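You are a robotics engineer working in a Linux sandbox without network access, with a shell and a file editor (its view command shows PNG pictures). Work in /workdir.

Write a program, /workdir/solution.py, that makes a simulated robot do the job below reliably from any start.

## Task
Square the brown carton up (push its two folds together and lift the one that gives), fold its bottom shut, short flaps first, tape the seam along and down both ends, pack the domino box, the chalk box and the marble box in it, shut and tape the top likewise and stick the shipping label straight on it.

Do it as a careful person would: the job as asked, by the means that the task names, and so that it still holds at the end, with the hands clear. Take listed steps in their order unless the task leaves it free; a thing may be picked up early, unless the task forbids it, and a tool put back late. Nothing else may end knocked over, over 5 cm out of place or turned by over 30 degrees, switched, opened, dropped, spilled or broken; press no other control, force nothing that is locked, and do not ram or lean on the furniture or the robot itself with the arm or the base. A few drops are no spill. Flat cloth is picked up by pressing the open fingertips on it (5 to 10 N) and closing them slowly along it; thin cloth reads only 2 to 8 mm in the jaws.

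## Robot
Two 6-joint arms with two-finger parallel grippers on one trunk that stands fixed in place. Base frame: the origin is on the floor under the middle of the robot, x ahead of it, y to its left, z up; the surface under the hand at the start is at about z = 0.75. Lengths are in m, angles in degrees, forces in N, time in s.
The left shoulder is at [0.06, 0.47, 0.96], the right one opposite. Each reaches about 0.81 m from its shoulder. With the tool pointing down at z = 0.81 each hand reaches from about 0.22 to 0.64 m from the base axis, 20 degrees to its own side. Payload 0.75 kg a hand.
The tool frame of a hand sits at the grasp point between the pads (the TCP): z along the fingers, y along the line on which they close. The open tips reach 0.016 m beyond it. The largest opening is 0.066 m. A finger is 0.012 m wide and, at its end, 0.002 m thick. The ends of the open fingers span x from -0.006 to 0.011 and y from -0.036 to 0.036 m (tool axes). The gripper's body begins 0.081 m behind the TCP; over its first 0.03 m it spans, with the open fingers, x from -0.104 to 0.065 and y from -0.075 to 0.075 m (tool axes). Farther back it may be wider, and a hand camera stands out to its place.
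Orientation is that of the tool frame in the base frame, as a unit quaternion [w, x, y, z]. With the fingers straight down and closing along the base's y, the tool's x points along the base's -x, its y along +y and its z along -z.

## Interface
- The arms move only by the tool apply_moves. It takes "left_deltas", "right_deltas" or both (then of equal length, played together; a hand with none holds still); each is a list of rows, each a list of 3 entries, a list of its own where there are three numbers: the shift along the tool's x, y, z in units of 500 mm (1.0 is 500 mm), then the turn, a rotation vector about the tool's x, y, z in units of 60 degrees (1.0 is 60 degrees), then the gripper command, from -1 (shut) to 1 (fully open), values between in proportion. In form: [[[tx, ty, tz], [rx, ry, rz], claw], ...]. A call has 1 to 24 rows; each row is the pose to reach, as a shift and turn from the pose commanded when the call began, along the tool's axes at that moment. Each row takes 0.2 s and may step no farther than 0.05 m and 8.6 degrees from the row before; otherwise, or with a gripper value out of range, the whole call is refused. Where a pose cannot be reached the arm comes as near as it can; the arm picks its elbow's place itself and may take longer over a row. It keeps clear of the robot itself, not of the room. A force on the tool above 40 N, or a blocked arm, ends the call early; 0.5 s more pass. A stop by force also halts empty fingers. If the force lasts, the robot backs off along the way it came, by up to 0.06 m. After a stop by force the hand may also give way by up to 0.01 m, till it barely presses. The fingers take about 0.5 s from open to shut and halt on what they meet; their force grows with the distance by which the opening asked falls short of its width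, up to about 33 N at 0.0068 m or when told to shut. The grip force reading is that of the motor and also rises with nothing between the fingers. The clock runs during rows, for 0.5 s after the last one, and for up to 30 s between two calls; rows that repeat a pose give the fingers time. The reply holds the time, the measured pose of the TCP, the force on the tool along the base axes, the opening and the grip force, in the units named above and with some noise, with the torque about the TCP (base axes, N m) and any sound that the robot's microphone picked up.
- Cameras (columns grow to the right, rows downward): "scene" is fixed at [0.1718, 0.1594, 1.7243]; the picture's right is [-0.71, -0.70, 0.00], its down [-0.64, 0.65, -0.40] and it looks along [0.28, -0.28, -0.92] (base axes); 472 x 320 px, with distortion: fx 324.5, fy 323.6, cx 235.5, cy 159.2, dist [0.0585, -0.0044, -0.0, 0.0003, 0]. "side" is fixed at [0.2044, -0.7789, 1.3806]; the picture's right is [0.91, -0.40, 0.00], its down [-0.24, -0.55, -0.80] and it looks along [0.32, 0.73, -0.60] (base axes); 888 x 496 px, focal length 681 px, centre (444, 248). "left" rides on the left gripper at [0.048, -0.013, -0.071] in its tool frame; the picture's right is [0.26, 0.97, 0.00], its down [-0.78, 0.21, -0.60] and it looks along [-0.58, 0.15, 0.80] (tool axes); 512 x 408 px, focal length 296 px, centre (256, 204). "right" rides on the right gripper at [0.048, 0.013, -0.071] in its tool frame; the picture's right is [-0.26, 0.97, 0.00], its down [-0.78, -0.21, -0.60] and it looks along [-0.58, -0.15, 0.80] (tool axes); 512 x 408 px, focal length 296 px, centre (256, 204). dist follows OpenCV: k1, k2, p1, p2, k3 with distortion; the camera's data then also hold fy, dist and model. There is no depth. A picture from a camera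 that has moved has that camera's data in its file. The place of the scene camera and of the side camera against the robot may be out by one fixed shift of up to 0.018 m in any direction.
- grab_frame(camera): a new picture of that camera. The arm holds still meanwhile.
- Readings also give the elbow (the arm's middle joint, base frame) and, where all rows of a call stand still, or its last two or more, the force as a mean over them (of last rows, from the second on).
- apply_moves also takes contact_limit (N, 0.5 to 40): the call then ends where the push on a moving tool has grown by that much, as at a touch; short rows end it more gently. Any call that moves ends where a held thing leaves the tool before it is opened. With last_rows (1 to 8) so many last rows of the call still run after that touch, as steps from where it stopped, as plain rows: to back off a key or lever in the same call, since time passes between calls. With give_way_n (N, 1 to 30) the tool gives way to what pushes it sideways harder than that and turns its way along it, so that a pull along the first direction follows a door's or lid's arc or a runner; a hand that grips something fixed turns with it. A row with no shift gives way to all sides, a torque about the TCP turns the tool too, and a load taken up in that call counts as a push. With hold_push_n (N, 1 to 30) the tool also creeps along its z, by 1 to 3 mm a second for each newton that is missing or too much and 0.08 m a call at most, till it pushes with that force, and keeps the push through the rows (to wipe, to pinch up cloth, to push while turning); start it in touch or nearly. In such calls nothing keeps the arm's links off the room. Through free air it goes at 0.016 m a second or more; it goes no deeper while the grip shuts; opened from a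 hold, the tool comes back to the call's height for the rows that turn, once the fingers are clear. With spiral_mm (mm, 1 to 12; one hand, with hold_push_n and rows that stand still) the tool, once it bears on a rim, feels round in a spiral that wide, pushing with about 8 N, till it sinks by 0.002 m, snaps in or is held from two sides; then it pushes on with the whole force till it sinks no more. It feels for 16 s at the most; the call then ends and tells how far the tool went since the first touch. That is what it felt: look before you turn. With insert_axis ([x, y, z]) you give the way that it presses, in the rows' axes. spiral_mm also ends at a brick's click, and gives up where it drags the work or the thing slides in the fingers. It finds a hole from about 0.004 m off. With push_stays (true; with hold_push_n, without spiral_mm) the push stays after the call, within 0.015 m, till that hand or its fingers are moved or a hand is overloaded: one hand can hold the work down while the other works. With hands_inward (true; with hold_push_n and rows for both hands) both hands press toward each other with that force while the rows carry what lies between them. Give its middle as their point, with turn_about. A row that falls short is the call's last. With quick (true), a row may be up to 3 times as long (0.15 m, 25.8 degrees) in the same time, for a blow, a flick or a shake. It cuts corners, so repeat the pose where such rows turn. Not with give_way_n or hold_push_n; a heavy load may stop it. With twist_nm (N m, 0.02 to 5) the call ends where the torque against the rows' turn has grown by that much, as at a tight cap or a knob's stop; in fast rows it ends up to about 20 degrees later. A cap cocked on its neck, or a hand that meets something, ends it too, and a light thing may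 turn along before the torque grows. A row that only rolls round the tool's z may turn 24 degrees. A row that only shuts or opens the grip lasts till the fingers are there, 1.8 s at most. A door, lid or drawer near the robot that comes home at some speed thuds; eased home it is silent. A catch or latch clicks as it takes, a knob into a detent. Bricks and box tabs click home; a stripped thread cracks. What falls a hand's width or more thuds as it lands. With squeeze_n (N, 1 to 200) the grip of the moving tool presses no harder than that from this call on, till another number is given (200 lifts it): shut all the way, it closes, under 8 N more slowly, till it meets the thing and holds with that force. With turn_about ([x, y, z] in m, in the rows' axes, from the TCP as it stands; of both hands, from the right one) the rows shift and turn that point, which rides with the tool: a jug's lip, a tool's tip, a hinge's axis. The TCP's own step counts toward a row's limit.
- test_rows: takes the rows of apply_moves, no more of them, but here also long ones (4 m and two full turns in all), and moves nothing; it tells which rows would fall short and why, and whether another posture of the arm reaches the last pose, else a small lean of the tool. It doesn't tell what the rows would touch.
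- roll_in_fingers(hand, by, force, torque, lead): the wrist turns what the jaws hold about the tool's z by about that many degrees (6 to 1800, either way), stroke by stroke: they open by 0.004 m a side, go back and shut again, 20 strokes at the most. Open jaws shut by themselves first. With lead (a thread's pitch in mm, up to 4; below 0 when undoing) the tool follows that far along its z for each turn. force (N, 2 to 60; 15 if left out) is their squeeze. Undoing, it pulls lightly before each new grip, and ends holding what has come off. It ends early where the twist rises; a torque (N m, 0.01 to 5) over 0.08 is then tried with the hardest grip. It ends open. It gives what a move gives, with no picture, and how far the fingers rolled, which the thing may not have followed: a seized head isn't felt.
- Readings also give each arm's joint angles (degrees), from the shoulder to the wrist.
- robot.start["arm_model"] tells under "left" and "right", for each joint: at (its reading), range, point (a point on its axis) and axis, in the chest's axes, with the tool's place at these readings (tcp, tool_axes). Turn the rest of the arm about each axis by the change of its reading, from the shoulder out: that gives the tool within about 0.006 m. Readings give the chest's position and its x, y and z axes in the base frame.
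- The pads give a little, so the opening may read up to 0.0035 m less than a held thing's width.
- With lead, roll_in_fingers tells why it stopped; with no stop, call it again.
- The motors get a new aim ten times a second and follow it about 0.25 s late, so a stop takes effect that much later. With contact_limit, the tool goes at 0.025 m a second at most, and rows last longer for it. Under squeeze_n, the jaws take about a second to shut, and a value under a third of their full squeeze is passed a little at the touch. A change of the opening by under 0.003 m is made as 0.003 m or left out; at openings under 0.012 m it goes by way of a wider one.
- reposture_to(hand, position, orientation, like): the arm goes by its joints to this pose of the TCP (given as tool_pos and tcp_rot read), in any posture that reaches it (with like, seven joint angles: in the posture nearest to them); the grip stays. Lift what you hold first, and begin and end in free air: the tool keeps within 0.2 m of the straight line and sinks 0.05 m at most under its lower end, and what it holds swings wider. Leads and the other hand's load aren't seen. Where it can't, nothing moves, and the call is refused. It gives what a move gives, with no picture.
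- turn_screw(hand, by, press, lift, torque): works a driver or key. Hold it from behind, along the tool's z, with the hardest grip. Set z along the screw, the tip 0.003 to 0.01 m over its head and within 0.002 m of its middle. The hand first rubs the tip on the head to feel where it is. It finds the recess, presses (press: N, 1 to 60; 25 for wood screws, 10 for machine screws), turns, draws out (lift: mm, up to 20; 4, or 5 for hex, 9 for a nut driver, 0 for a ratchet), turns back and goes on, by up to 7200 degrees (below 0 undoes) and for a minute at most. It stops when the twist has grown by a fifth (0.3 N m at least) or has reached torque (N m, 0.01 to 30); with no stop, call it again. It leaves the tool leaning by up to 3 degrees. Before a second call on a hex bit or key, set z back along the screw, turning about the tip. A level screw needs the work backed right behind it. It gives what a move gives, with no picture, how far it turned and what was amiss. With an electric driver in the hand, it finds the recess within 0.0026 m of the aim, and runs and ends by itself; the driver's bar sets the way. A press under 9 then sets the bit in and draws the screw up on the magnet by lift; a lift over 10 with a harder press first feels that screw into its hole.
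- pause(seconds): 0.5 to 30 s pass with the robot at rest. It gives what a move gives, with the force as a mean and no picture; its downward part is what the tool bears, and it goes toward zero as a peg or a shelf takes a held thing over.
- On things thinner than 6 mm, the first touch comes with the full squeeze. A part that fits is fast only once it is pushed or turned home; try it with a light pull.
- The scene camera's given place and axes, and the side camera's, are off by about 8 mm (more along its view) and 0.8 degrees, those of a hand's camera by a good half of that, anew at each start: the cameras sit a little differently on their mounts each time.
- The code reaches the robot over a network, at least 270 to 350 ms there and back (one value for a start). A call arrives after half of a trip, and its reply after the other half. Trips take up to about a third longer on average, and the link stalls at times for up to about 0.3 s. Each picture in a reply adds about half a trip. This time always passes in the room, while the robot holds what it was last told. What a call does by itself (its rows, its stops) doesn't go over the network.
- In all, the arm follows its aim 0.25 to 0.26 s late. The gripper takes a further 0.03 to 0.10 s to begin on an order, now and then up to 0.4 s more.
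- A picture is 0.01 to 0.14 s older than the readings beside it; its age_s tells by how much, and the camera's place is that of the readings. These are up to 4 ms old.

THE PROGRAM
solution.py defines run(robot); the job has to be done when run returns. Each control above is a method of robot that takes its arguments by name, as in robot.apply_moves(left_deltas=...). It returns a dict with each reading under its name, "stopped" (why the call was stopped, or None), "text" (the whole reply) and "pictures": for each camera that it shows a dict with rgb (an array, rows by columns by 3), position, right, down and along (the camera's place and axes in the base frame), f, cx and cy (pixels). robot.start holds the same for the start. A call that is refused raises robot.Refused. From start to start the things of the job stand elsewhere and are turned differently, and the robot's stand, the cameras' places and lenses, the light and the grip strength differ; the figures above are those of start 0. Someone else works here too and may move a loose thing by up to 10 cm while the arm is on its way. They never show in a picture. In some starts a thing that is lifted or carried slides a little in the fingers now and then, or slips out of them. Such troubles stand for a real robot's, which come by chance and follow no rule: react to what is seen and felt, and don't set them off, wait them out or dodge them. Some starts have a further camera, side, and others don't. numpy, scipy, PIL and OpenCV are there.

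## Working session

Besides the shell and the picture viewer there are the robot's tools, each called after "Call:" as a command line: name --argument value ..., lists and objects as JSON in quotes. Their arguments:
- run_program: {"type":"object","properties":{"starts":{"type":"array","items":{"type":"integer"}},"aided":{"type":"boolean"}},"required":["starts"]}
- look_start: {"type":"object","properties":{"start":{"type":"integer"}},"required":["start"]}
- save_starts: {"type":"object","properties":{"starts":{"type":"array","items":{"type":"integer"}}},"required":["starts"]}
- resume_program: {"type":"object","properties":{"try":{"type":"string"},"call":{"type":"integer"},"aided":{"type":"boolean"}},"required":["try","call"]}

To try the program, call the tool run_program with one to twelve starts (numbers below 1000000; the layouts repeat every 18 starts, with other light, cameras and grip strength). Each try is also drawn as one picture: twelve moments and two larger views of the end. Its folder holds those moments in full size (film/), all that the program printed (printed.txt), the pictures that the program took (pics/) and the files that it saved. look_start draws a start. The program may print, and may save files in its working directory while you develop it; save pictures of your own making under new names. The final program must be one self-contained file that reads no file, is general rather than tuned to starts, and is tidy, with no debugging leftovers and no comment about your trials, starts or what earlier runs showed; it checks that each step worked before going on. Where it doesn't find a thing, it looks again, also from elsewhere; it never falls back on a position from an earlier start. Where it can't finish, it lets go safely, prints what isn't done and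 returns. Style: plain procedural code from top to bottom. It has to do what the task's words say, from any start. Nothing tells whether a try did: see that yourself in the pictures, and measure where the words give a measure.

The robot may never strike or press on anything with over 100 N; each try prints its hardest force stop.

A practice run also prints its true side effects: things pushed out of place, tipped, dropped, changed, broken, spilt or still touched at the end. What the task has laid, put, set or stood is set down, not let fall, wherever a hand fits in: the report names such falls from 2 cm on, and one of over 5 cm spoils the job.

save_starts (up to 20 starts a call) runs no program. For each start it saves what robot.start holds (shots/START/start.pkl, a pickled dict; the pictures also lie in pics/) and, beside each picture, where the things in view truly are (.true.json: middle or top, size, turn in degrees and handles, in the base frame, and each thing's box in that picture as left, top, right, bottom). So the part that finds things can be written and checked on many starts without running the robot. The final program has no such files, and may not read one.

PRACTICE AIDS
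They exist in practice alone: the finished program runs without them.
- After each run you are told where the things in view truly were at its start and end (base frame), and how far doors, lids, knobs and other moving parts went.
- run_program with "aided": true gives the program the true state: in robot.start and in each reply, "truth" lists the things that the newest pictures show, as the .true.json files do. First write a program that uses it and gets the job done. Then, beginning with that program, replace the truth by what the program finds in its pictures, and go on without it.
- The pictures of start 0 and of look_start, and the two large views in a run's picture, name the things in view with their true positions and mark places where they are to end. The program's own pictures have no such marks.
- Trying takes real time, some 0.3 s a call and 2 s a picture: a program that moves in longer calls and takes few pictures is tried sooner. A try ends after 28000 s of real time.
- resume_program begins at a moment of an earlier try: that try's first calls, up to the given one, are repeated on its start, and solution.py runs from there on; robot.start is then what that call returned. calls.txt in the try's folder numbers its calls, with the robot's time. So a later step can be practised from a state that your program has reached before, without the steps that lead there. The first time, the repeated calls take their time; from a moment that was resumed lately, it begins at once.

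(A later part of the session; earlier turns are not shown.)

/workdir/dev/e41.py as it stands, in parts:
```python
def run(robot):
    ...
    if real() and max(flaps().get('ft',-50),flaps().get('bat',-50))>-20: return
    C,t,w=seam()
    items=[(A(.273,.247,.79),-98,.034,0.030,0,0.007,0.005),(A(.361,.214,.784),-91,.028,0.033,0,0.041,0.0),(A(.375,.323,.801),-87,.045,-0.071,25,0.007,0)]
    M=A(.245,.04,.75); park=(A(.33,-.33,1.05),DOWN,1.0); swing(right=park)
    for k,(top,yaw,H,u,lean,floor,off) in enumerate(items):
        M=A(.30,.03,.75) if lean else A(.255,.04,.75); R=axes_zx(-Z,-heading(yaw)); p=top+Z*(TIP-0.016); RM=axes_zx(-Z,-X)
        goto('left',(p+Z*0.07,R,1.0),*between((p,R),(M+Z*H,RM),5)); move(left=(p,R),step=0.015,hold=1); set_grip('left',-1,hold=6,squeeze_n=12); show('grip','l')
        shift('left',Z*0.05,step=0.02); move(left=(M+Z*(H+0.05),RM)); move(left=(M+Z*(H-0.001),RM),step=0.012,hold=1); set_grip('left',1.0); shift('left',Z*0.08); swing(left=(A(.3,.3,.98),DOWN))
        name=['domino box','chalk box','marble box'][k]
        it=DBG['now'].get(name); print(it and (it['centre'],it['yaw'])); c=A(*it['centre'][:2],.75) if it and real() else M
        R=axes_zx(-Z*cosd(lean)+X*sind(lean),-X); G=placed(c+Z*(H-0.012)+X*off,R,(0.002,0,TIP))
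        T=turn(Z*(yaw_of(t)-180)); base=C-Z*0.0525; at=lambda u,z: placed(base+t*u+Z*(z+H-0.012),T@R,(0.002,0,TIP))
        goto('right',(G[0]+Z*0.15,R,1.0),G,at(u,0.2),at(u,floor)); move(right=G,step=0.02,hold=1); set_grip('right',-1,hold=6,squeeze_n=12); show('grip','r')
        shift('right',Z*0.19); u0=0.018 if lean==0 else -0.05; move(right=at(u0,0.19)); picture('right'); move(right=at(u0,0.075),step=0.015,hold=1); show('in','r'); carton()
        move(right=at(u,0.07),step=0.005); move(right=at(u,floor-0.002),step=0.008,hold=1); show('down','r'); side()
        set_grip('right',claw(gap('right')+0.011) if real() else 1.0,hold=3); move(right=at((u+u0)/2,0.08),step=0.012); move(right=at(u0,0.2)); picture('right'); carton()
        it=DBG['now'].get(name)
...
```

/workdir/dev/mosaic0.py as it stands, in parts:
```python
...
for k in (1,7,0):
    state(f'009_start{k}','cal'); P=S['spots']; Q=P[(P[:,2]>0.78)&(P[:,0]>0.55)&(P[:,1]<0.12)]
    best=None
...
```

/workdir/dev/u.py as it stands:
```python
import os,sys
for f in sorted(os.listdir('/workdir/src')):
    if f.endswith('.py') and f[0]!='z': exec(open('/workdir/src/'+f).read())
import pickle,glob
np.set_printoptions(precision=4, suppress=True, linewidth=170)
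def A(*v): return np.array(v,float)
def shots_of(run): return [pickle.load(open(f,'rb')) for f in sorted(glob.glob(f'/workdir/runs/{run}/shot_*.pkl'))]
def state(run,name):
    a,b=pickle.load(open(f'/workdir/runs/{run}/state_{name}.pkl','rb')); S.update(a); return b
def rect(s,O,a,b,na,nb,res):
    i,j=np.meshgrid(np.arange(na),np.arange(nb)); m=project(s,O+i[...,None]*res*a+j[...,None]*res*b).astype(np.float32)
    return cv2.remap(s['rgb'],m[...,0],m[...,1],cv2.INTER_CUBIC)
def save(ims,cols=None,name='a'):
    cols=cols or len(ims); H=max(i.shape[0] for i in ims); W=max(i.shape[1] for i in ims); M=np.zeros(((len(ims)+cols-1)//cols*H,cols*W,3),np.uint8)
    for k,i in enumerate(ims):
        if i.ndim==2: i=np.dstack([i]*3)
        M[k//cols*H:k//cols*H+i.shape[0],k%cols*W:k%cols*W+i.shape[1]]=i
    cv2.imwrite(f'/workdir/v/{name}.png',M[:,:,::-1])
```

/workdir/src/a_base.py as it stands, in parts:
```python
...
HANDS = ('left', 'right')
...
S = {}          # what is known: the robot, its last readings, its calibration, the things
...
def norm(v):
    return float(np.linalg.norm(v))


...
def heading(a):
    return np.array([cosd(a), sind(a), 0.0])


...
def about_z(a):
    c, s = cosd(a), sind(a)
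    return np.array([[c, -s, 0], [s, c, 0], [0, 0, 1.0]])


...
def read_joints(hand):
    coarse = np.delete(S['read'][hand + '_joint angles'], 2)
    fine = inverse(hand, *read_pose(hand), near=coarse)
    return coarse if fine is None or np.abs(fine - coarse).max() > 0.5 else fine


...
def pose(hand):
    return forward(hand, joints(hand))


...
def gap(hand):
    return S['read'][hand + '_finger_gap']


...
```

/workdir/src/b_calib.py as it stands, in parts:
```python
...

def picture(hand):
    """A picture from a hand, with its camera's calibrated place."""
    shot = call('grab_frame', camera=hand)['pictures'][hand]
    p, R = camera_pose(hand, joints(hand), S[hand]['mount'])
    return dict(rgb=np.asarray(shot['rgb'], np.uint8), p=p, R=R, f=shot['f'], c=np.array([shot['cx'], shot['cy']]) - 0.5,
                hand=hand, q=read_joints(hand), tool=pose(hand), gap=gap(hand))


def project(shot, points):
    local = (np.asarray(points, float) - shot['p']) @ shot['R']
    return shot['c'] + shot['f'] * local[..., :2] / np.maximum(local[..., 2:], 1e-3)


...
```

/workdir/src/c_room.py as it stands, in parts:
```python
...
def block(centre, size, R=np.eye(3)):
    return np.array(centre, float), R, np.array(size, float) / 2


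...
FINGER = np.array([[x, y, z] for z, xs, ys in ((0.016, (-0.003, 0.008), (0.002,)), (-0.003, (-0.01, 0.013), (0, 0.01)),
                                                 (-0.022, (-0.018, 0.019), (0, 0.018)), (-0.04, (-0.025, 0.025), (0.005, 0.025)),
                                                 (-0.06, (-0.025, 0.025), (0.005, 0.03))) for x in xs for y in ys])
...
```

View /workdir/v/m1.png

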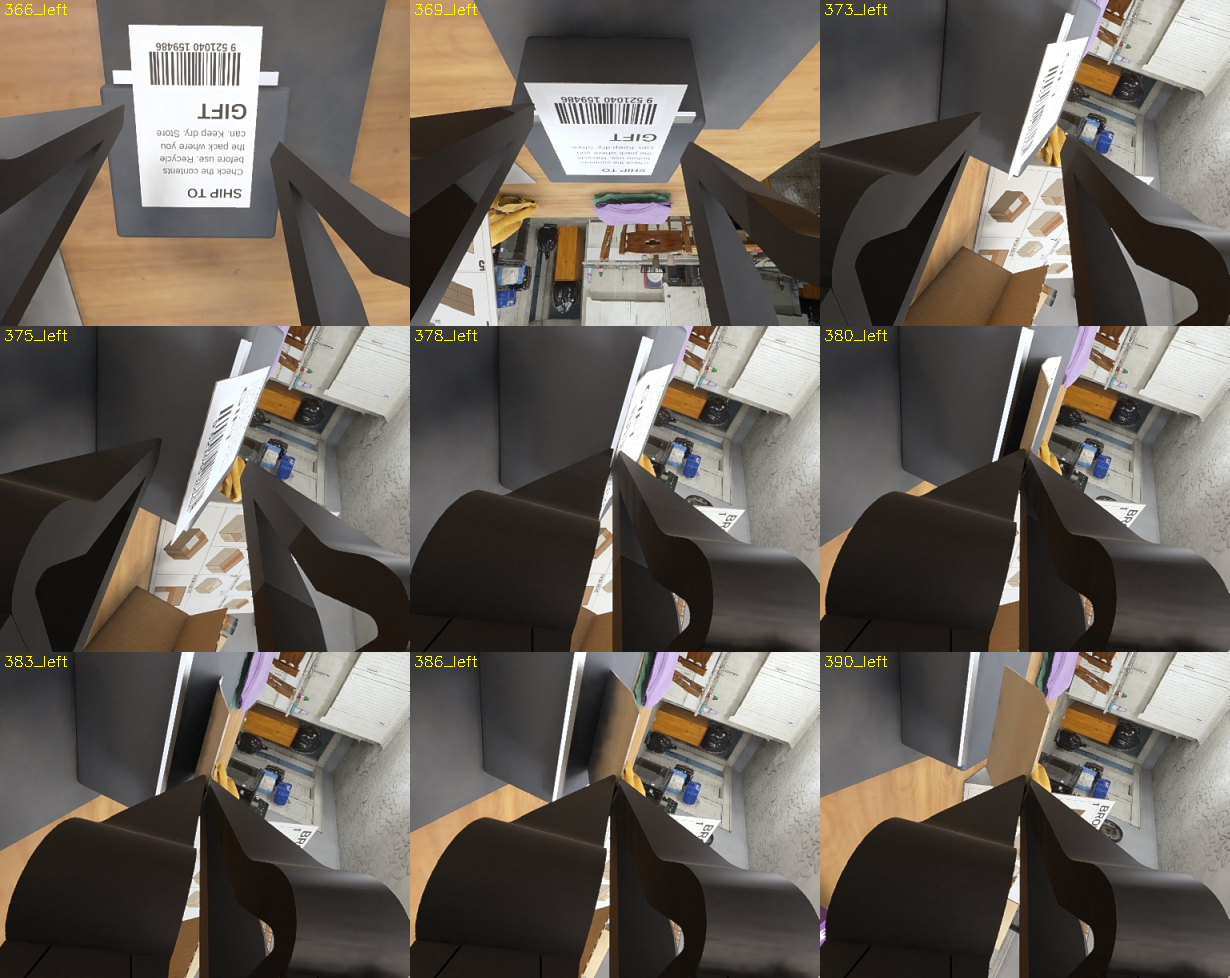

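View /workdir/v/m.png

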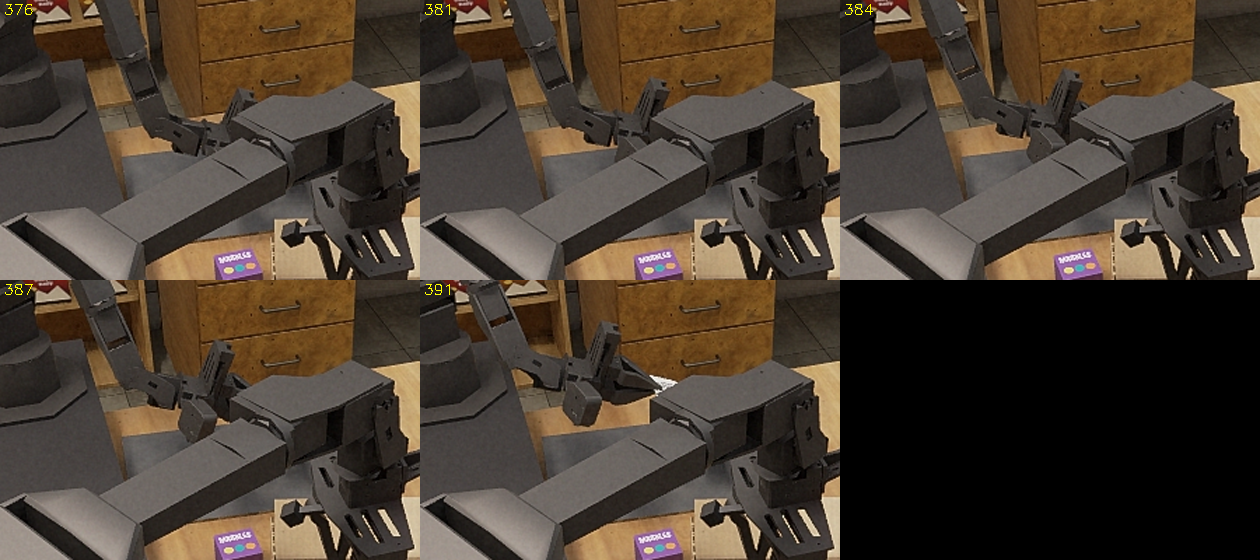

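```bash
cd /workdir
python - <<'E'
exec(open('/workdir/dev/u.py').read())
import json
out=[]
for k in (0,3):
    st=pickle.load(open(f'/workdir/shots/{k}/start.pkl','rb')); s=st['pictures'].get('side')
    if s is None: continue
    T={t['name']:t for f in glob.glob(f'/workdir/shots/{k}/pics/*.true.json') for t in json.load(open(f))['things']}
    sh=dict(rgb=np.asarray(s['rgb'],np.uint8),p=np.array(s['position']),R=np.column_stack([s['right'],s['down'],s['along']]),f=s['f'],c=A(s['cx'],s['cy']))
    c=A(*T['carton leaflet']['centre']) if 'carton leaflet' in T else A(.71,-.1,.883)
    up=A(.5,0,.866); out.append(rect(sh,c+Y*.25+up*.17-X*.01,-Y,-up,720,500,.0007))
    print([n for n in T if 'goal' in n],[ (t['name'],t.get('goal')) for t in T.values() if 'goal' in t])
save(out[:2],1)
E
```

```text
[] []
[] []
```

View /workdir/v/a.png

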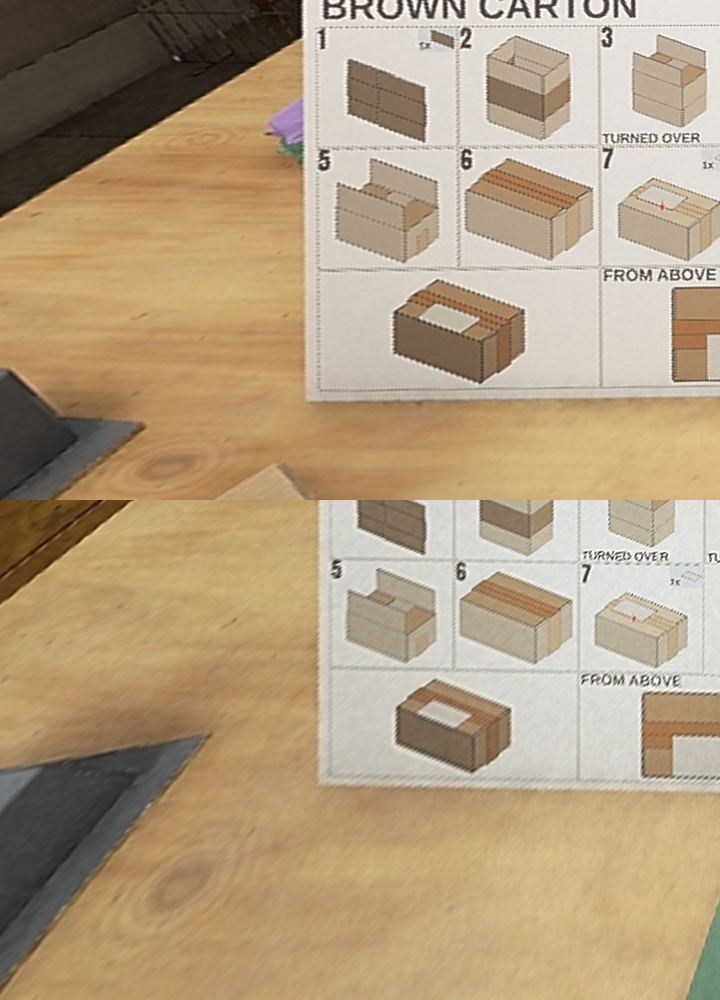

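```bash
cd /workdir && python - <<'E'
import pickle,numpy as np,cv2
ims=[]
for k in range(18):
    st=pickle.load(open(f'shots/{k}/start.pkl','rb')); im=np.asarray(st['pictures']['scene']['rgb'],np.uint8)[:,:,::-1].copy()
    s=st['pictures']['scene']
    print(k,im.shape,np.round(s['position'],2),round(s['f']),list(st['pictures']),st['pictures']['left']['rgb'].shape,round(st['pictures']['left']['f']),np.round(st['left_tool_pos'],2),np.round(st['right_tool_pos'],2),st['chest position'])
    im=cv2.resize(im,(330,224),interpolation=cv2.INTER_AREA); cv2.putText(im,str(k),(3,14),0,.5,(0,255,255)); ims.append(im)
ims+=[ims[0]*0]*2
cv2.imwrite('v/m.png',np.vstack([np.hstack(ims[i:i+4]) for i in range(0,20,4)]))
print({k:(v if k!='rgb' else 0) for k,v in s.items()})
E
```

```text
0 (320, 472, 3) [0.17 0.16 1.72] 324 ['scene', 'right', 'left', 'side'] (408, 512, 3) 296 [0.37 0.19 1.  ] [ 0.34 -0.11  1.04] [-0.0001, -0.0, 0.9602]
1 (320, 472, 3) [0.13 0.26 1.73] 325 ['scene', 'right', 'left', 'side'] (408, 512, 3) 296 [0.39 0.36 0.99] [ 0.35 -0.04  0.97] [-0.0001, -0.0001, 0.96]
2 (320, 472, 3) [ 0.27 -0.36  1.68] 426 ['scene', 'right', 'left', 'side'] (408, 512, 3) 296 [0.32 0.15 1.01] [ 0.33 -0.14  1.  ] [-0.0, -0.0001, 0.9598]
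3 (320, 472, 3) [0.25 0.2  1.76] 346 ['scene', 'right', 'left', 'side'] (408, 512, 3) 296 [0.45 0.33 1.  ] [ 0.34 -0.11  1.01] [0.0, 0.0002, 0.9601]
4 (320, 472, 3) [ 0.27 -0.36  1.69] 426 ['scene', 'right', 'left', 'side'] (408, 512, 3) 296 [0.39 0.15 0.97] [ 0.32 -0.16  1.03] [-0.0002, -0.0, 0.9598]
5 (320, 472, 3) [ 0.14 -0.01  2.1 ] 426 ['scene', 'right', 'left', 'side'] (408, 512, 3) 296 [0.33 0.12 1.02] [ 0.41 -0.26  1.01] [0.0, 0.0001, 0.96]
6 (320, 472, 3) [0.22 0.36 1.72] 338 ['scene', 'right', 'left', 'side'] (408, 512, 3) 296 [0.34 0.29 1.04] [ 0.34 -0.09  0.97] [0.0, 0.0, 0.96]
7 (320, 472, 3) [ 0.29 -0.31  1.68] 426 ['scene', 'right', 'left', 'side'] (408, 512, 3) 296 [0.38 0.18 0.99] [ 0.34 -0.09  0.99] [0.0001, -0.0, 0.9601]
8 (320, 472, 3) [ 0.29 -0.11  1.73] 398 ['scene', 'right', 'left', 'side'] (408, 512, 3) 296 [0.36 0.21 1.03] [ 0.34 -0.08  1.01] [0.0, 0.0, 0.9602]
9 (320, 472, 3) [0.2  0.05 1.73] 374 ['scene', 'right', 'left', 'side'] (408, 512, 3) 296 [0.31 0.17 1.07] [ 0.27 -0.11  1.07] [0.0001, 0.0002, 0.96]
10 (320, 472, 3) [ 0.24 -0.22  1.71] 401 ['scene', 'right', 'left', 'side'] (408, 512, 3) 296 [0.3  0.19 1.09] [ 0.27 -0.1   1.07] [-0.0001, 0.0001, 0.9601]
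11 (320, 472, 3) [ 0.15 -0.51  2.03] 426 ['scene', 'right', 'left', 'side'] (408, 512, 3) 296 [0.34 0.08 0.97] [ 0.32 -0.15  1.05] [-0.0, 0.0001, 0.96]
12 (320, 472, 3) [ 0.32 -0.39  1.74] 426 ['scene', 'right', 'left', 'side'] (408, 512, 3) 296 [0.36 0.21 1.02] [ 0.33 -0.11  1.  ] [0.0003, 0.0001, 0.9599]
13 (320, 472, 3) [0.55 0.   1.75] 407 ['scene', 'right', 'left', 'side'] (408, 512, 3) 296 [0.34 0.1  1.02] [ 0.31 -0.17  1.06] [0.0, -0.0, 0.9601]
14 (320, 472, 3) [0.54 0.01 2.07] 426 ['scene', 'right', 'left', 'side'] (408, 512, 3) 296 [0.34 0.11 1.05] [ 0.32 -0.14  1.01] [0.0002, 0.0002, 0.9601]
15 (320, 472, 3) [0.18 0.14 1.72] 385 ['scene', 'right', 'left', 'side'] (408, 512, 3) 296 [0.43 0.36 1.01] [ 0.34 -0.08  0.97] [0.0001, -0.0001, 0.9599]
16 (320, 472, 3) [0.49 0.04 1.71] 328 ['scene', 'right', 'left', 'side'] (408, 512, 3) 296 [0.32 0.16 1.05] [ 0.28 -0.08  1.08] [0.0, -0.0, 0.96]
17 (320, 472, 3) [ 0.18 -0.06  1.75] 335 ['scene', 'right', 'left', 'side'] (408, 512, 3) 296 [0.35 0.05 0.99] [ 0.3  -0.18  1.08] [0.0, -0.0001, 0.96]
{'position': array([ 0.1751, -0.0618,  1.7451]), 'right': array([-0.2883, -0.9575,  0.    ]), 'down': array([-0.9299,  0.28  , -0.2385]), 'along': array([ 0.2284, -0.0688, -0.9711]), 'f': 334.9, 'cx': 235.5, 'cy': 159.2, 'fy': 334.0, 'dist': array([ 0.0585, -0.0044, -0.    ,  0.0003,  0.    ]), 'model': 'radial', 'age_s': 0.027, 'rgb': 0}
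```

View /workdir/v/m.png

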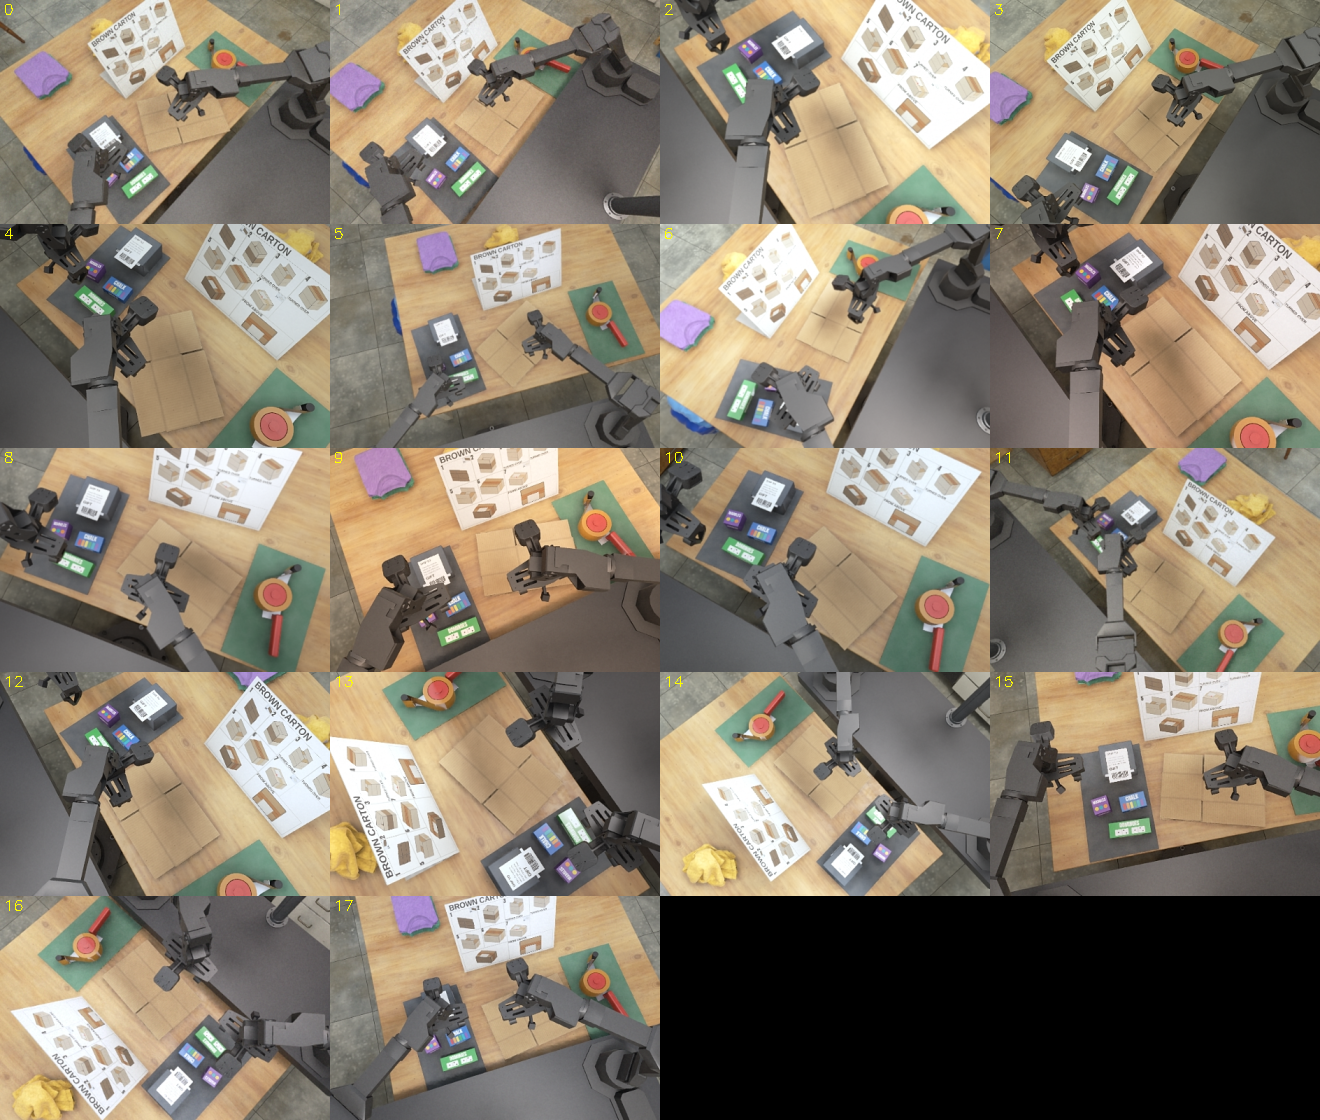

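```bash
cd /workdir && cat > src/d_vision.py <<'E'


# ---------------------------------------------------------------- fitting shapes to pictures

PIECE = 0.02        # edges are looked for in pieces about this long


def block_edges(box):
    """The edges of a block as pieces: an array of (start, end)."""
    centre, R, half = box
    pieces = []
    for k in range(3):
        count = int(round(2 * half[k] / PIECE))
        if count:
            line = np.linspace(-half[k], half[k], count + 1)[:, None] * R[:, k]
            for i, j in ((1, 1), (1, -1), (-1, 1), (-1, -1)):
                points = centre + line + i * half[k - 1] * R[:, k - 1] + j * half[k - 2] * R[:, k - 2]
                pieces.append(np.stack([points[:-1], points[1:]], 1))
    return np.concatenate(pieces)


def line_edges(*corners):
    """A chain of straight lines as pieces."""
    chains = [np.linspace(a, b, int(norm(b - a) / PIECE) + 2) for a, b in zip(corners, corners[1:])]
    return np.concatenate([np.stack([chain[:-1], chain[1:]], 1) for chain in chains])


def shape_of(blocks):
    """A shape is a list of edge pieces with the blocks that may hide them."""
    return np.concatenate([block_edges(box) for box in blocks]), list(blocks)


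def moved(shape, p, R):
    return p + shape[0] @ R.T, [(p + R @ centre, R @ axes, half) for centre, axes, half in shape[1]]


def hidden(eye, points, blocks):
    """Which points are hidden from the eye by the blocks."""
    out = np.zeros(len(points), bool)
    for centre, R, half in blocks:
        start, way = (eye - centre) @ R, (points - eye) @ R + 1e-9
        a, b = (0.0004 - half - start) / way, (half - 0.0004 - start) / way
        near, far = np.minimum(a, b).max(1), np.maximum(a, b).min(1)
        out |= (near < far) & (near < 1) & (far > 0)
    return out


def free_view(shot):
    """The pixels of a picture that show neither the hand's own fingers, nor its load, nor the other arm."""
    if 'free' not in shot:
        free = np.zeros(shot['rgb'].shape[:2], np.uint8)
        free[3:-3, 3:-3] = 1
        for points in shot['masks']:
            points = points[(points - shot['p']) @ shot['R'][:, 2] > 0.012]
            if len(points) > 2:
                hull = cv2.convexHull(np.clip(project(shot, points), -3000, 3000).astype(np.int32))
                cv2.fillConvexPoly(free, hull, 0)
                cv2.polylines(free, [hull], True, 0, 20)
        shot['free'] = free
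    return shot['free']


def slopes(shot, blur):
    """The colour steps across the picture's columns and rows, as relative changes."""
    if blur not in shot:
        level = np.log(shot['rgb'].astype(np.float32) + 25)
        level = cv2.GaussianBlur(level + 1.5 * (level - level.mean(2, keepdims=True)), (0, 0), blur)
        shot[blur] = [cv2.Sobel(level, cv2.CV_32F, *way, ksize=1) * 1.25 * (blur + 0.5) for way in ((1, 0), (0, 1))]
    return shot[blur]


def sample(image, pixels):
    flat = pixels.reshape(-1, 2).astype(np.float32)
    padded = np.resize(flat, (len(flat) // 1000 + 1, 1000, 2))
    values = cv2.remap(image, padded, None, cv2.INTER_LINEAR).reshape(padded.size // 2, -1)
    return values[:len(flat)].reshape(pixels.shape[:-1] + (-1,))


def edge_strength(shot, pieces, blur, most=1.0):
    """How clearly each piece (..., 2, 3) lies on an edge of the picture, and how much it counts."""
    ends = project(shot, pieces)
    along = ends[..., 1, :] - ends[..., 0, :]
    length = np.linalg.norm(along, axis=-1) + 1e-6
    shares = np.array([0.25, 0.75] if blur > 2 else [0.125, 0.375, 0.625, 0.875])[:, None]
    pixels = ends[..., :1, :] + shares * along[..., None, :]
    right, down = (sample(image, pixels).mean(-2) for image in slopes(shot, blur))
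    step = np.linalg.norm(right * along[..., 1:] - down * along[..., :1], axis=-1) / length
    seen = sample(free_view(shot), pixels).min((-1, -2)) * np.minimum(length / 10, 1)
    return np.log1p(np.minimum(step, most) / 0.03) - 0.7, seen


def in_sight(shot, shape, others=()):
    middle = shape[0].mean(1)
    return ~hidden(shot['p'], middle, [*shape[1], *others]) & ((middle - shot['p']) @ shot['R'][:, 2] > 0.03)


def search(shots, shape, centre, yaws, reach, others=(), keep=4):
    """The likeliest (x, y, yaw) of a shape that is shifted by up to `reach` from `centre` and turned about it."""
    line = np.arange(-reach, reach + 0.001, 0.008)
    grid = np.stack(np.meshgrid(line + centre[0], line + centre[1], [0], indexing='ij'), -1).reshape(-1, 3)
    found = []
    for yaw in yaws:
        score = np.zeros(len(grid))
        for shot in shots:
            seen = in_sight(shot, moved(shape, np.r_[centre[:2], 0], about_z(yaw)), others)
            pieces = shape[0][seen][::1 + seen.sum() // 130] @ about_z(yaw).T
            if len(pieces):
                strength, weight = edge_strength(shot, (grid[:, None, None] + pieces).astype(np.float32), 3.5, 0.25)
                score += (strength * weight).sum(1) * seen.sum() / len(pieces)
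        found += [(score[k], *grid[k, :2], yaw) for k in np.argsort(-score)[:12]]
    best = []
    for _, x, y, yaw in sorted(found, reverse=True):
        if len(best) < keep and all(np.hypot(x - b[0], y - b[1]) > 0.02 or abs(yaw - b[2]) > 12 for b in best):
            best.append(np.array([x, y, yaw]))
    return best


def refine(shots, model, guess, steps, others=(), blurs=(3, 1.6, 0.9)):
    """Adjust a model's parameters till its edges lie on the pictures' edges.

    Gives the parameters, the edges' mean strength and their total strength."""
    x, steps = np.array(guess, float), np.array(steps, float)
    for blur in blurs:
        shape = model(x)
        seen = [in_sight(shot, shape, others) for shot in shots]
        rates = np.array([model(x + step)[0] - shape[0] for step in np.diag(steps)])

        def scores(changes):
            pieces = shape[0] + np.tensordot(changes, rates, 1)
            found = [edge_strength(shot, pieces[:, k], blur) for shot, k in zip(shots, seen) if k.any()]
            return sum((s * w).sum(1) for s, w in found), sum(w.sum(1) for _, w in found)

        if not any(k.any() for k in seen):
            return x, 0.0, 0.0
        change, random = np.zeros(len(x)), np.random.default_rng(0)
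        for spread in blur * 0.5 * 0.72 ** np.arange(9):
            trials = change + spread * np.vstack([np.zeros(len(x)), np.eye(len(x)), -np.eye(len(x)),
                                                  random.normal(0, 0.8, (10 * len(x), len(x)))])
            total, count = scores(trials)
            change = trials[np.argmax(total)]
        x = x + change * steps
    return x, float(total.max() / max(count[np.argmax(total)], 1)), float(total.max())


def level_model(shape):
    """The model of a shape that stands on the table at (x, y, yaw)."""
    return lambda x: moved(shape, np.array([x[0], x[1], 0]), about_z(x[2]))
E
python - <<'E'
import re
p='/workdir/src/b_calib.py'; s=open(p).read()
s=s.replace("hand=hand, q=read_joints(hand), tool=pose(hand), gap=gap(hand))","hand=hand, q={h: read_joints(h) for h in HANDS}, gaps={h: gap(h) for h in HANDS})")
print(s[s.index('def picture'):s.index('def project')])
E
cat >> dev/u.py <<'E'
import json
def layout(k):
    T={}
    for f in sorted(glob.glob(f'/workdir/shots/{k}/pics/*.true.json')):
        for t in json.load(open(f))['things']: T.setdefault(t['name'],t)
    return T
def draw(shot,shapes,others=(),scale=1.0,mask=True):
    im=shot['rgb'].copy()
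    if mask: im[free_view(shot)==0]//=2
    im=cv2.resize(im,None,fx=scale,fy=scale,interpolation=cv2.INTER_CUBIC)
    for sh,col in zip(shapes,[(255,0,255),(0,255,255),(255,255,0),(0,0,255)]*5):
        for a,b in (project(shot,sh[0][in_sight(shot,sh,others)])+.5)*scale-.5:
            if max(abs(a).max(),abs(b).max())<3000: cv2.line(im,tuple((a*16).astype(int)),tuple(((a+(b-a)*.5)*16).astype(int)),col,1,cv2.LINE_AA,4)
    return im
def finger_masks(s):
    p,R=s['tool']; f=FINGER+[0,s['gap']/2,0]; return [p+f@R.T,p+(f*[1,-1,1])@R.T]
E
cat > /tmp/c1.py <<'E'
exec(open('/workdir/dev/u.py').read())
import time
for k in (1,7,0):
    D=state(f'009_start{k}','cal'); T={**D['T'],**layout(k)}; print(k,'x',S['x'].round(1).reshape(2,12),S['error'])
    sh=S['survey']
    for s in sh: s['masks']=finger_masks(s)
    ims=[]
    for n in('domino box','chalk box','marble box','shipping label'):
        t=T[n]; c=A(*t['centre']); sz=A(*t['size']); sz[2]=max(sz[2],.0003)
        m=lambda x: shape_of([block(x[:3],sz,about_z(x[3]))])
        for h in HANDS:
            v=[s for s in sh if s['hand']==h and edge_strength(s,m(np.r_[c,t['yaw']])[0],1.6)[1].mean()>0.3 and (c-s['p'])@s['R'][:,2]>0]
            if len(v)<2: continue
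            t0=time.time(); x,q,tot=refine(v,m,np.r_[c,t['yaw']],[.001,.001,.001,1],blurs=(5,3,1.6,.9)); print('  ',n,h,len(v),((x[:3]-c)*1000).round(1),round(x[3]-t['yaw'],1),round(q,2),round(time.time()-t0,1))
    if k==1: save([draw(s,[shape_of([block(T[n]['centre'],np.maximum(T[n]['size'],.0003),about_z(T[n]['yaw']))]) for n in('domino box','chalk box','marble box','shipping label')],scale=.64) for s in sh[:16]],4)
E
python /tmp/c1.py
```

```text
def picture(hand):
    """A picture from a hand, with its camera's calibrated place."""
    shot = call('grab_frame', camera=hand)['pictures'][hand]
    p, R = camera_pose(hand, joints(hand), S[hand]['mount'])
    return dict(rgb=np.asarray(shot['rgb'], np.uint8), p=p, R=R, f=shot['f'], c=np.array([shot['cx'], shot['cy']]) - 0.5,
                hand=hand, q={h: read_joints(h) for h in HANDS}, gaps={h: gap(h) for h in HANDS})



1 x [[ 0.6  0.5 -0.4  0.4 -1.  -0.9  3.3  0.7 -0.8  0.4  0.1  0.1]
 [ 1.   1.  -0.4 -4.5  0.6  3.   3.  -0.2  0.4  0.3 -0.   0. ]] 0.2655052917280405
   domino box left 5 [ 3.2 -4.  -1.9] -0.3 2.68 0.4
   domino box right 2 [-0.7 -5.5  1.1] -17.6 1.76 0.2
   chalk box left 8 [ 1.5 -4.7 -1.1] -0.4 2.77 0.3
   chalk box right 4 [ 1.4 -5.4 -1.1] -1.0 2.67 0.2
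   marble box left 2 [ 4.9 -4.3 -3. ] -0.1 2.6 0.0
   marble box right 3 [ 2.6 -0.9 -2.2] -0.8 2.38 0.1
   shipping label left 7 [ 2.9 -6.  -1.9] -0.6 2.82 0.2
   shipping label right 3 [ 3.  -4.2 -2.7] -0.0 2.57 0.1
7 x [[ 0.3 -0.2  0.  -1.3  0.2 -2.3 -3.7 -2.7  8.   0.1  0.1  0.2]
 [ 1.8 -0.   0.  -3.8 -1.6 -2.7  2.7  3.5 -3.6 -0.1  0.1  0. ]] 0.27177421981425454
   domino box left 9 [0.2 1.1 1.7] 0.1 2.69 0.5
   domino box right 4 [-0.2 -1.8  3.4] 0.1 2.6 0.2
   chalk box left 9 [0.4 1.  1.4] 0.1 2.78 0.2
   chalk box right 5 [-0.3  0.6  2.7] 0.4 2.76 0.1
   marble box left 7 [0.2 1.1 1.7] -0.1 2.62 0.1
   marble box right 4 [-1.1 -0.   3.6] 0.3 2.61 0.1
   shipping label left 4 [-0.7  1.7  2.6] -0.1 2.66 0.1
   shipping label right 2 [-4.8  4.7  3.2] 11.1 2.14 0.1
0 x [[-0.5  0.1 -0.6  4.1 -0.4  1.7  2.5  0.2  2.4  0.  -0.2 -0.2]
 [ 1.6  0.2  0.3 -7.1  1.6 -3.  -7.5 -4.2  6.7  0.3  0.1  0. ]] 0.27201280608622147
   domino box left 7 [ 0.2 -7.2  0.4] -0.9 2.62 0.3
   domino box right 4 [-0.4 -8.2  3.5] -0.6 2.57 0.2
   chalk box left 9 [ 0.4 -8.4  0.1] -0.7 2.76 0.2
   chalk box right 5 [ 0.9 -7.3  1.7] -1.8 2.7 0.1
   marble box left 7 [ 1.3 -7.8  1. ] -0.8 2.6 0.1
   marble box right 4 [ 0.2 -1.9  1. ] 1.4 2.27 0.1
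   shipping label left 6 [-0.6 -9.2  1.3] -0.2 2.78 0.2
   shipping label right 3 [-1.5 -6.  -0.1] 2.6 2.42 0.1
```

View /workdir/v/a.png

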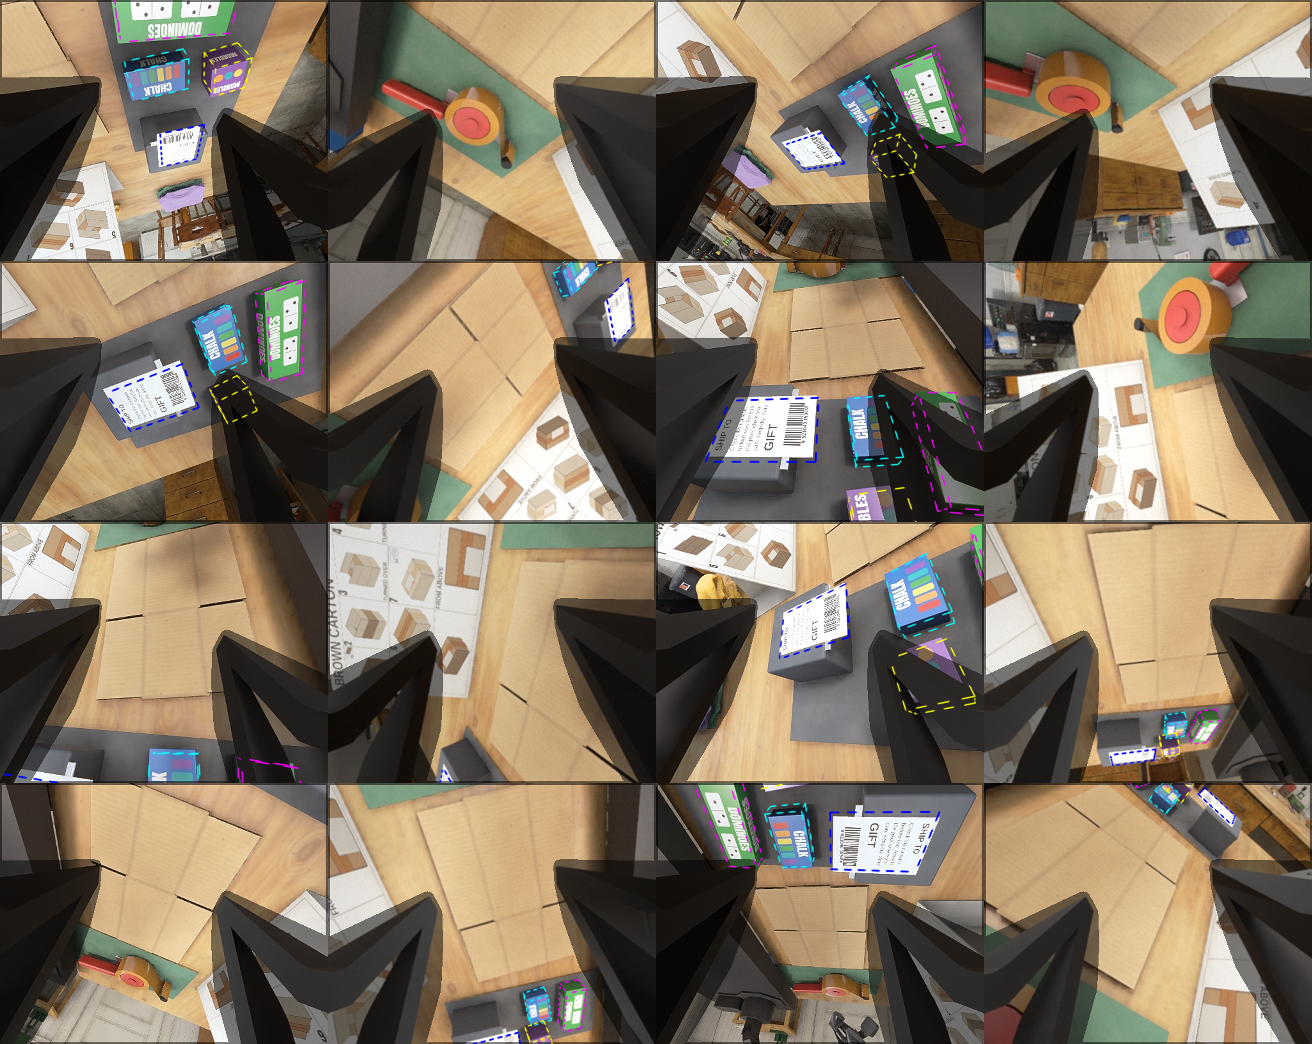

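```bash
cd /workdir
cat > /tmp/c2.py <<'E'
exec(open('/workdir/dev/u.py').read())
D=state('009_start1','cal'); T={**D['T'],**layout(1)}
sh=shots_of('059_start1')
for s in sh: s['masks']=finger_masks(s)
t=T['shipping label']; c=A(*t['centre'])+A(.0029,-.006,-.0019); sz=A(.076,.114,.0003)
m=lambda x: shape_of([block(x[:3],sz,about_z(x[3]))])
for v in ([0],[1],[2],[3],[2,3]):
    x,q,tot=refine([sh[i] for i in v],m,np.r_[c,-95.5],[.0006,.0006,.0006,.5],blurs=(8,5,3,1.6,.9)); print(v,sh[v[0]]['q'].round(),((x[:3]-c)*1000).round(1),round(x[3]+95.5,1),round(q,2))
ims=[draw(s,[m(np.r_[c,-95.5])],mask=False) for s in sh[:5]]
for s,im in zip(sh,ims):
    p,R=s['tool']
    for y in(-1,1):
        for x in(-.0026,.0076): cv2.circle(im,tuple(project(s,p+R@A(x,y*s['gap']/2,.017)).round().astype(int).tolist()),2,(0,255,0),-1)
save(ims[:4],2)
E
python /tmp/c2.py
```

```text
[0] [ 26.  46.  51.   7. 101.   8.] [-0.   0.1 -0.1] 0.0 2.83
[1] [ 40.  13. 117. -35.  31.  49.] [ 0.2  0.7 -1.2] -0.1 2.8
[2] [  54.   26.  138. -124.   59.   76.] [ 0.1 -0.4 -0.8] -0.1 2.6
[3] [  50.   28.  133. -128.   57.   76.] [ 6.5 -2.4 -3.4] 0.1 2.18
[2, 3] [  54.   26.  138. -124.   59.   76.] [ 1.7 -0.8 -1.3] -0.1 2.56
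```

View /workdir/v/a.png

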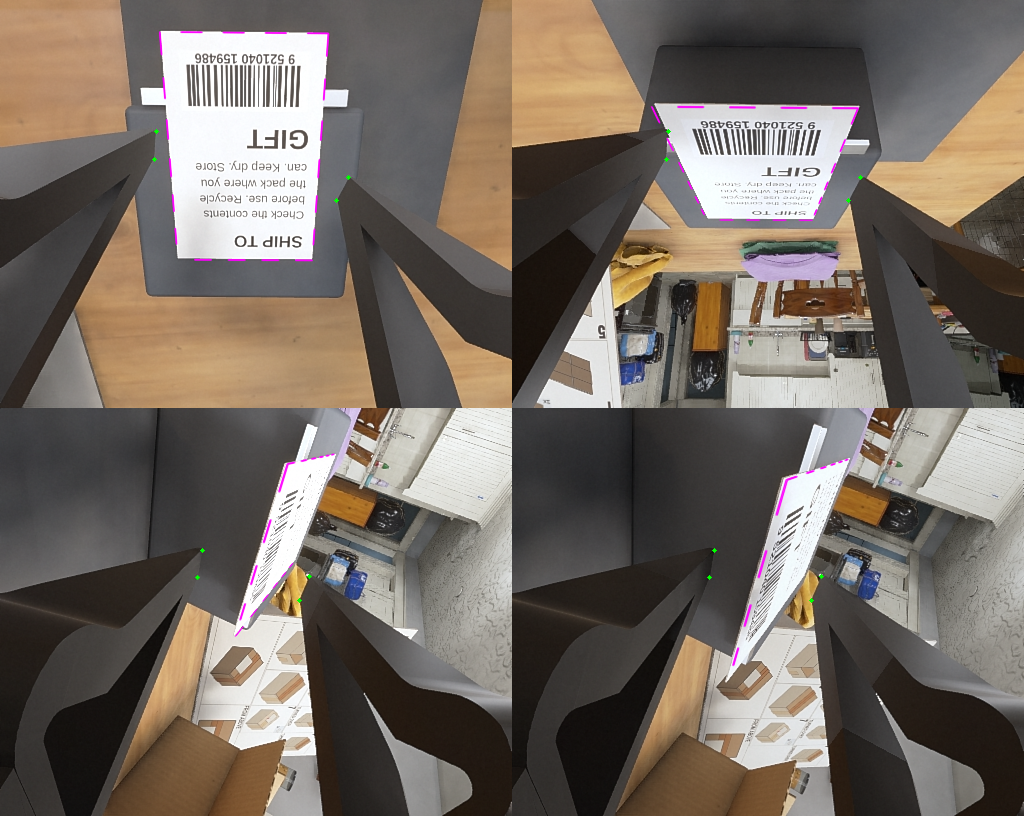

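```bash
cd /workdir && cat > /tmp/c3.py <<'E'
exec(open('/workdir/dev/u.py').read())
D=state('009_start1','cal'); T={**D['T'],**layout(1)}
for n in('carton leaflet','red tape gun','green side board','label feeder'): print(T.get(n) or state('055_start1','back')['T'].get(n))
state('009_start1','cal')
sv=[s for s in S['survey'] if s['hand']=='right']
a=heading(9.5); b=np.cross(Z,a); G=A(.355,-.393,0)
ims=[rect(s,G-a*.18+b*.1+Z*z,a,-b,720,360,.0005)[:,:] for s,z in((sv[0],.814),(sv[1],.797))]
sh=shots_of('049_start1'); print(len(sh)); ims+=[sh[0]['rgb'],sh[-1]['rgb']]
sh=shots_of('051_start1'); ims+=[sh[-1]['rgb']]; ims+=[cv2.resize(sv[3]['rgb'][:230,150:],None,fx=1.8,fy=1.8,interpolation=cv2.INTER_CUBIC)]
save(ims,2)
E
python /tmp/c3.py
```

```text
None
{'name': 'red tape gun', 'centre': [0.358, -0.389, 0.785], 'size': [0.307, 0.125, 0.058], 'yaw': 10.0, 'tilt': 0, 'foot_top_z': [0.756, 0.814], 'handles': [[0.269, -0.422, 0.785]]}
{'name': 'green side board', 'centre': [0.359, -0.403, 0.753], 'size': [0.24, 0.4, 0.006], 'yaw': -90.0, 'tilt': 0, 'foot_top_z': [0.75, 0.756]}
{'name': 'label feeder', 'centre': [0.513, 0.226, 0.793], 'size': [0.12, 0.118, 0.075], 'yaw': -95.0, 'tilt': 0, 'foot_top_z': [0.756, 0.831]}
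0Traceback (most recent call last):
  File "/tmp/c3.py", line 8, in <module>
    sh=shots_of('049_start1'); print(len(sh)); ims+=[sh[0]['rgb'],sh[-1]['rgb']]
                                                     ~~^^^
IndexError: list index out of range
```

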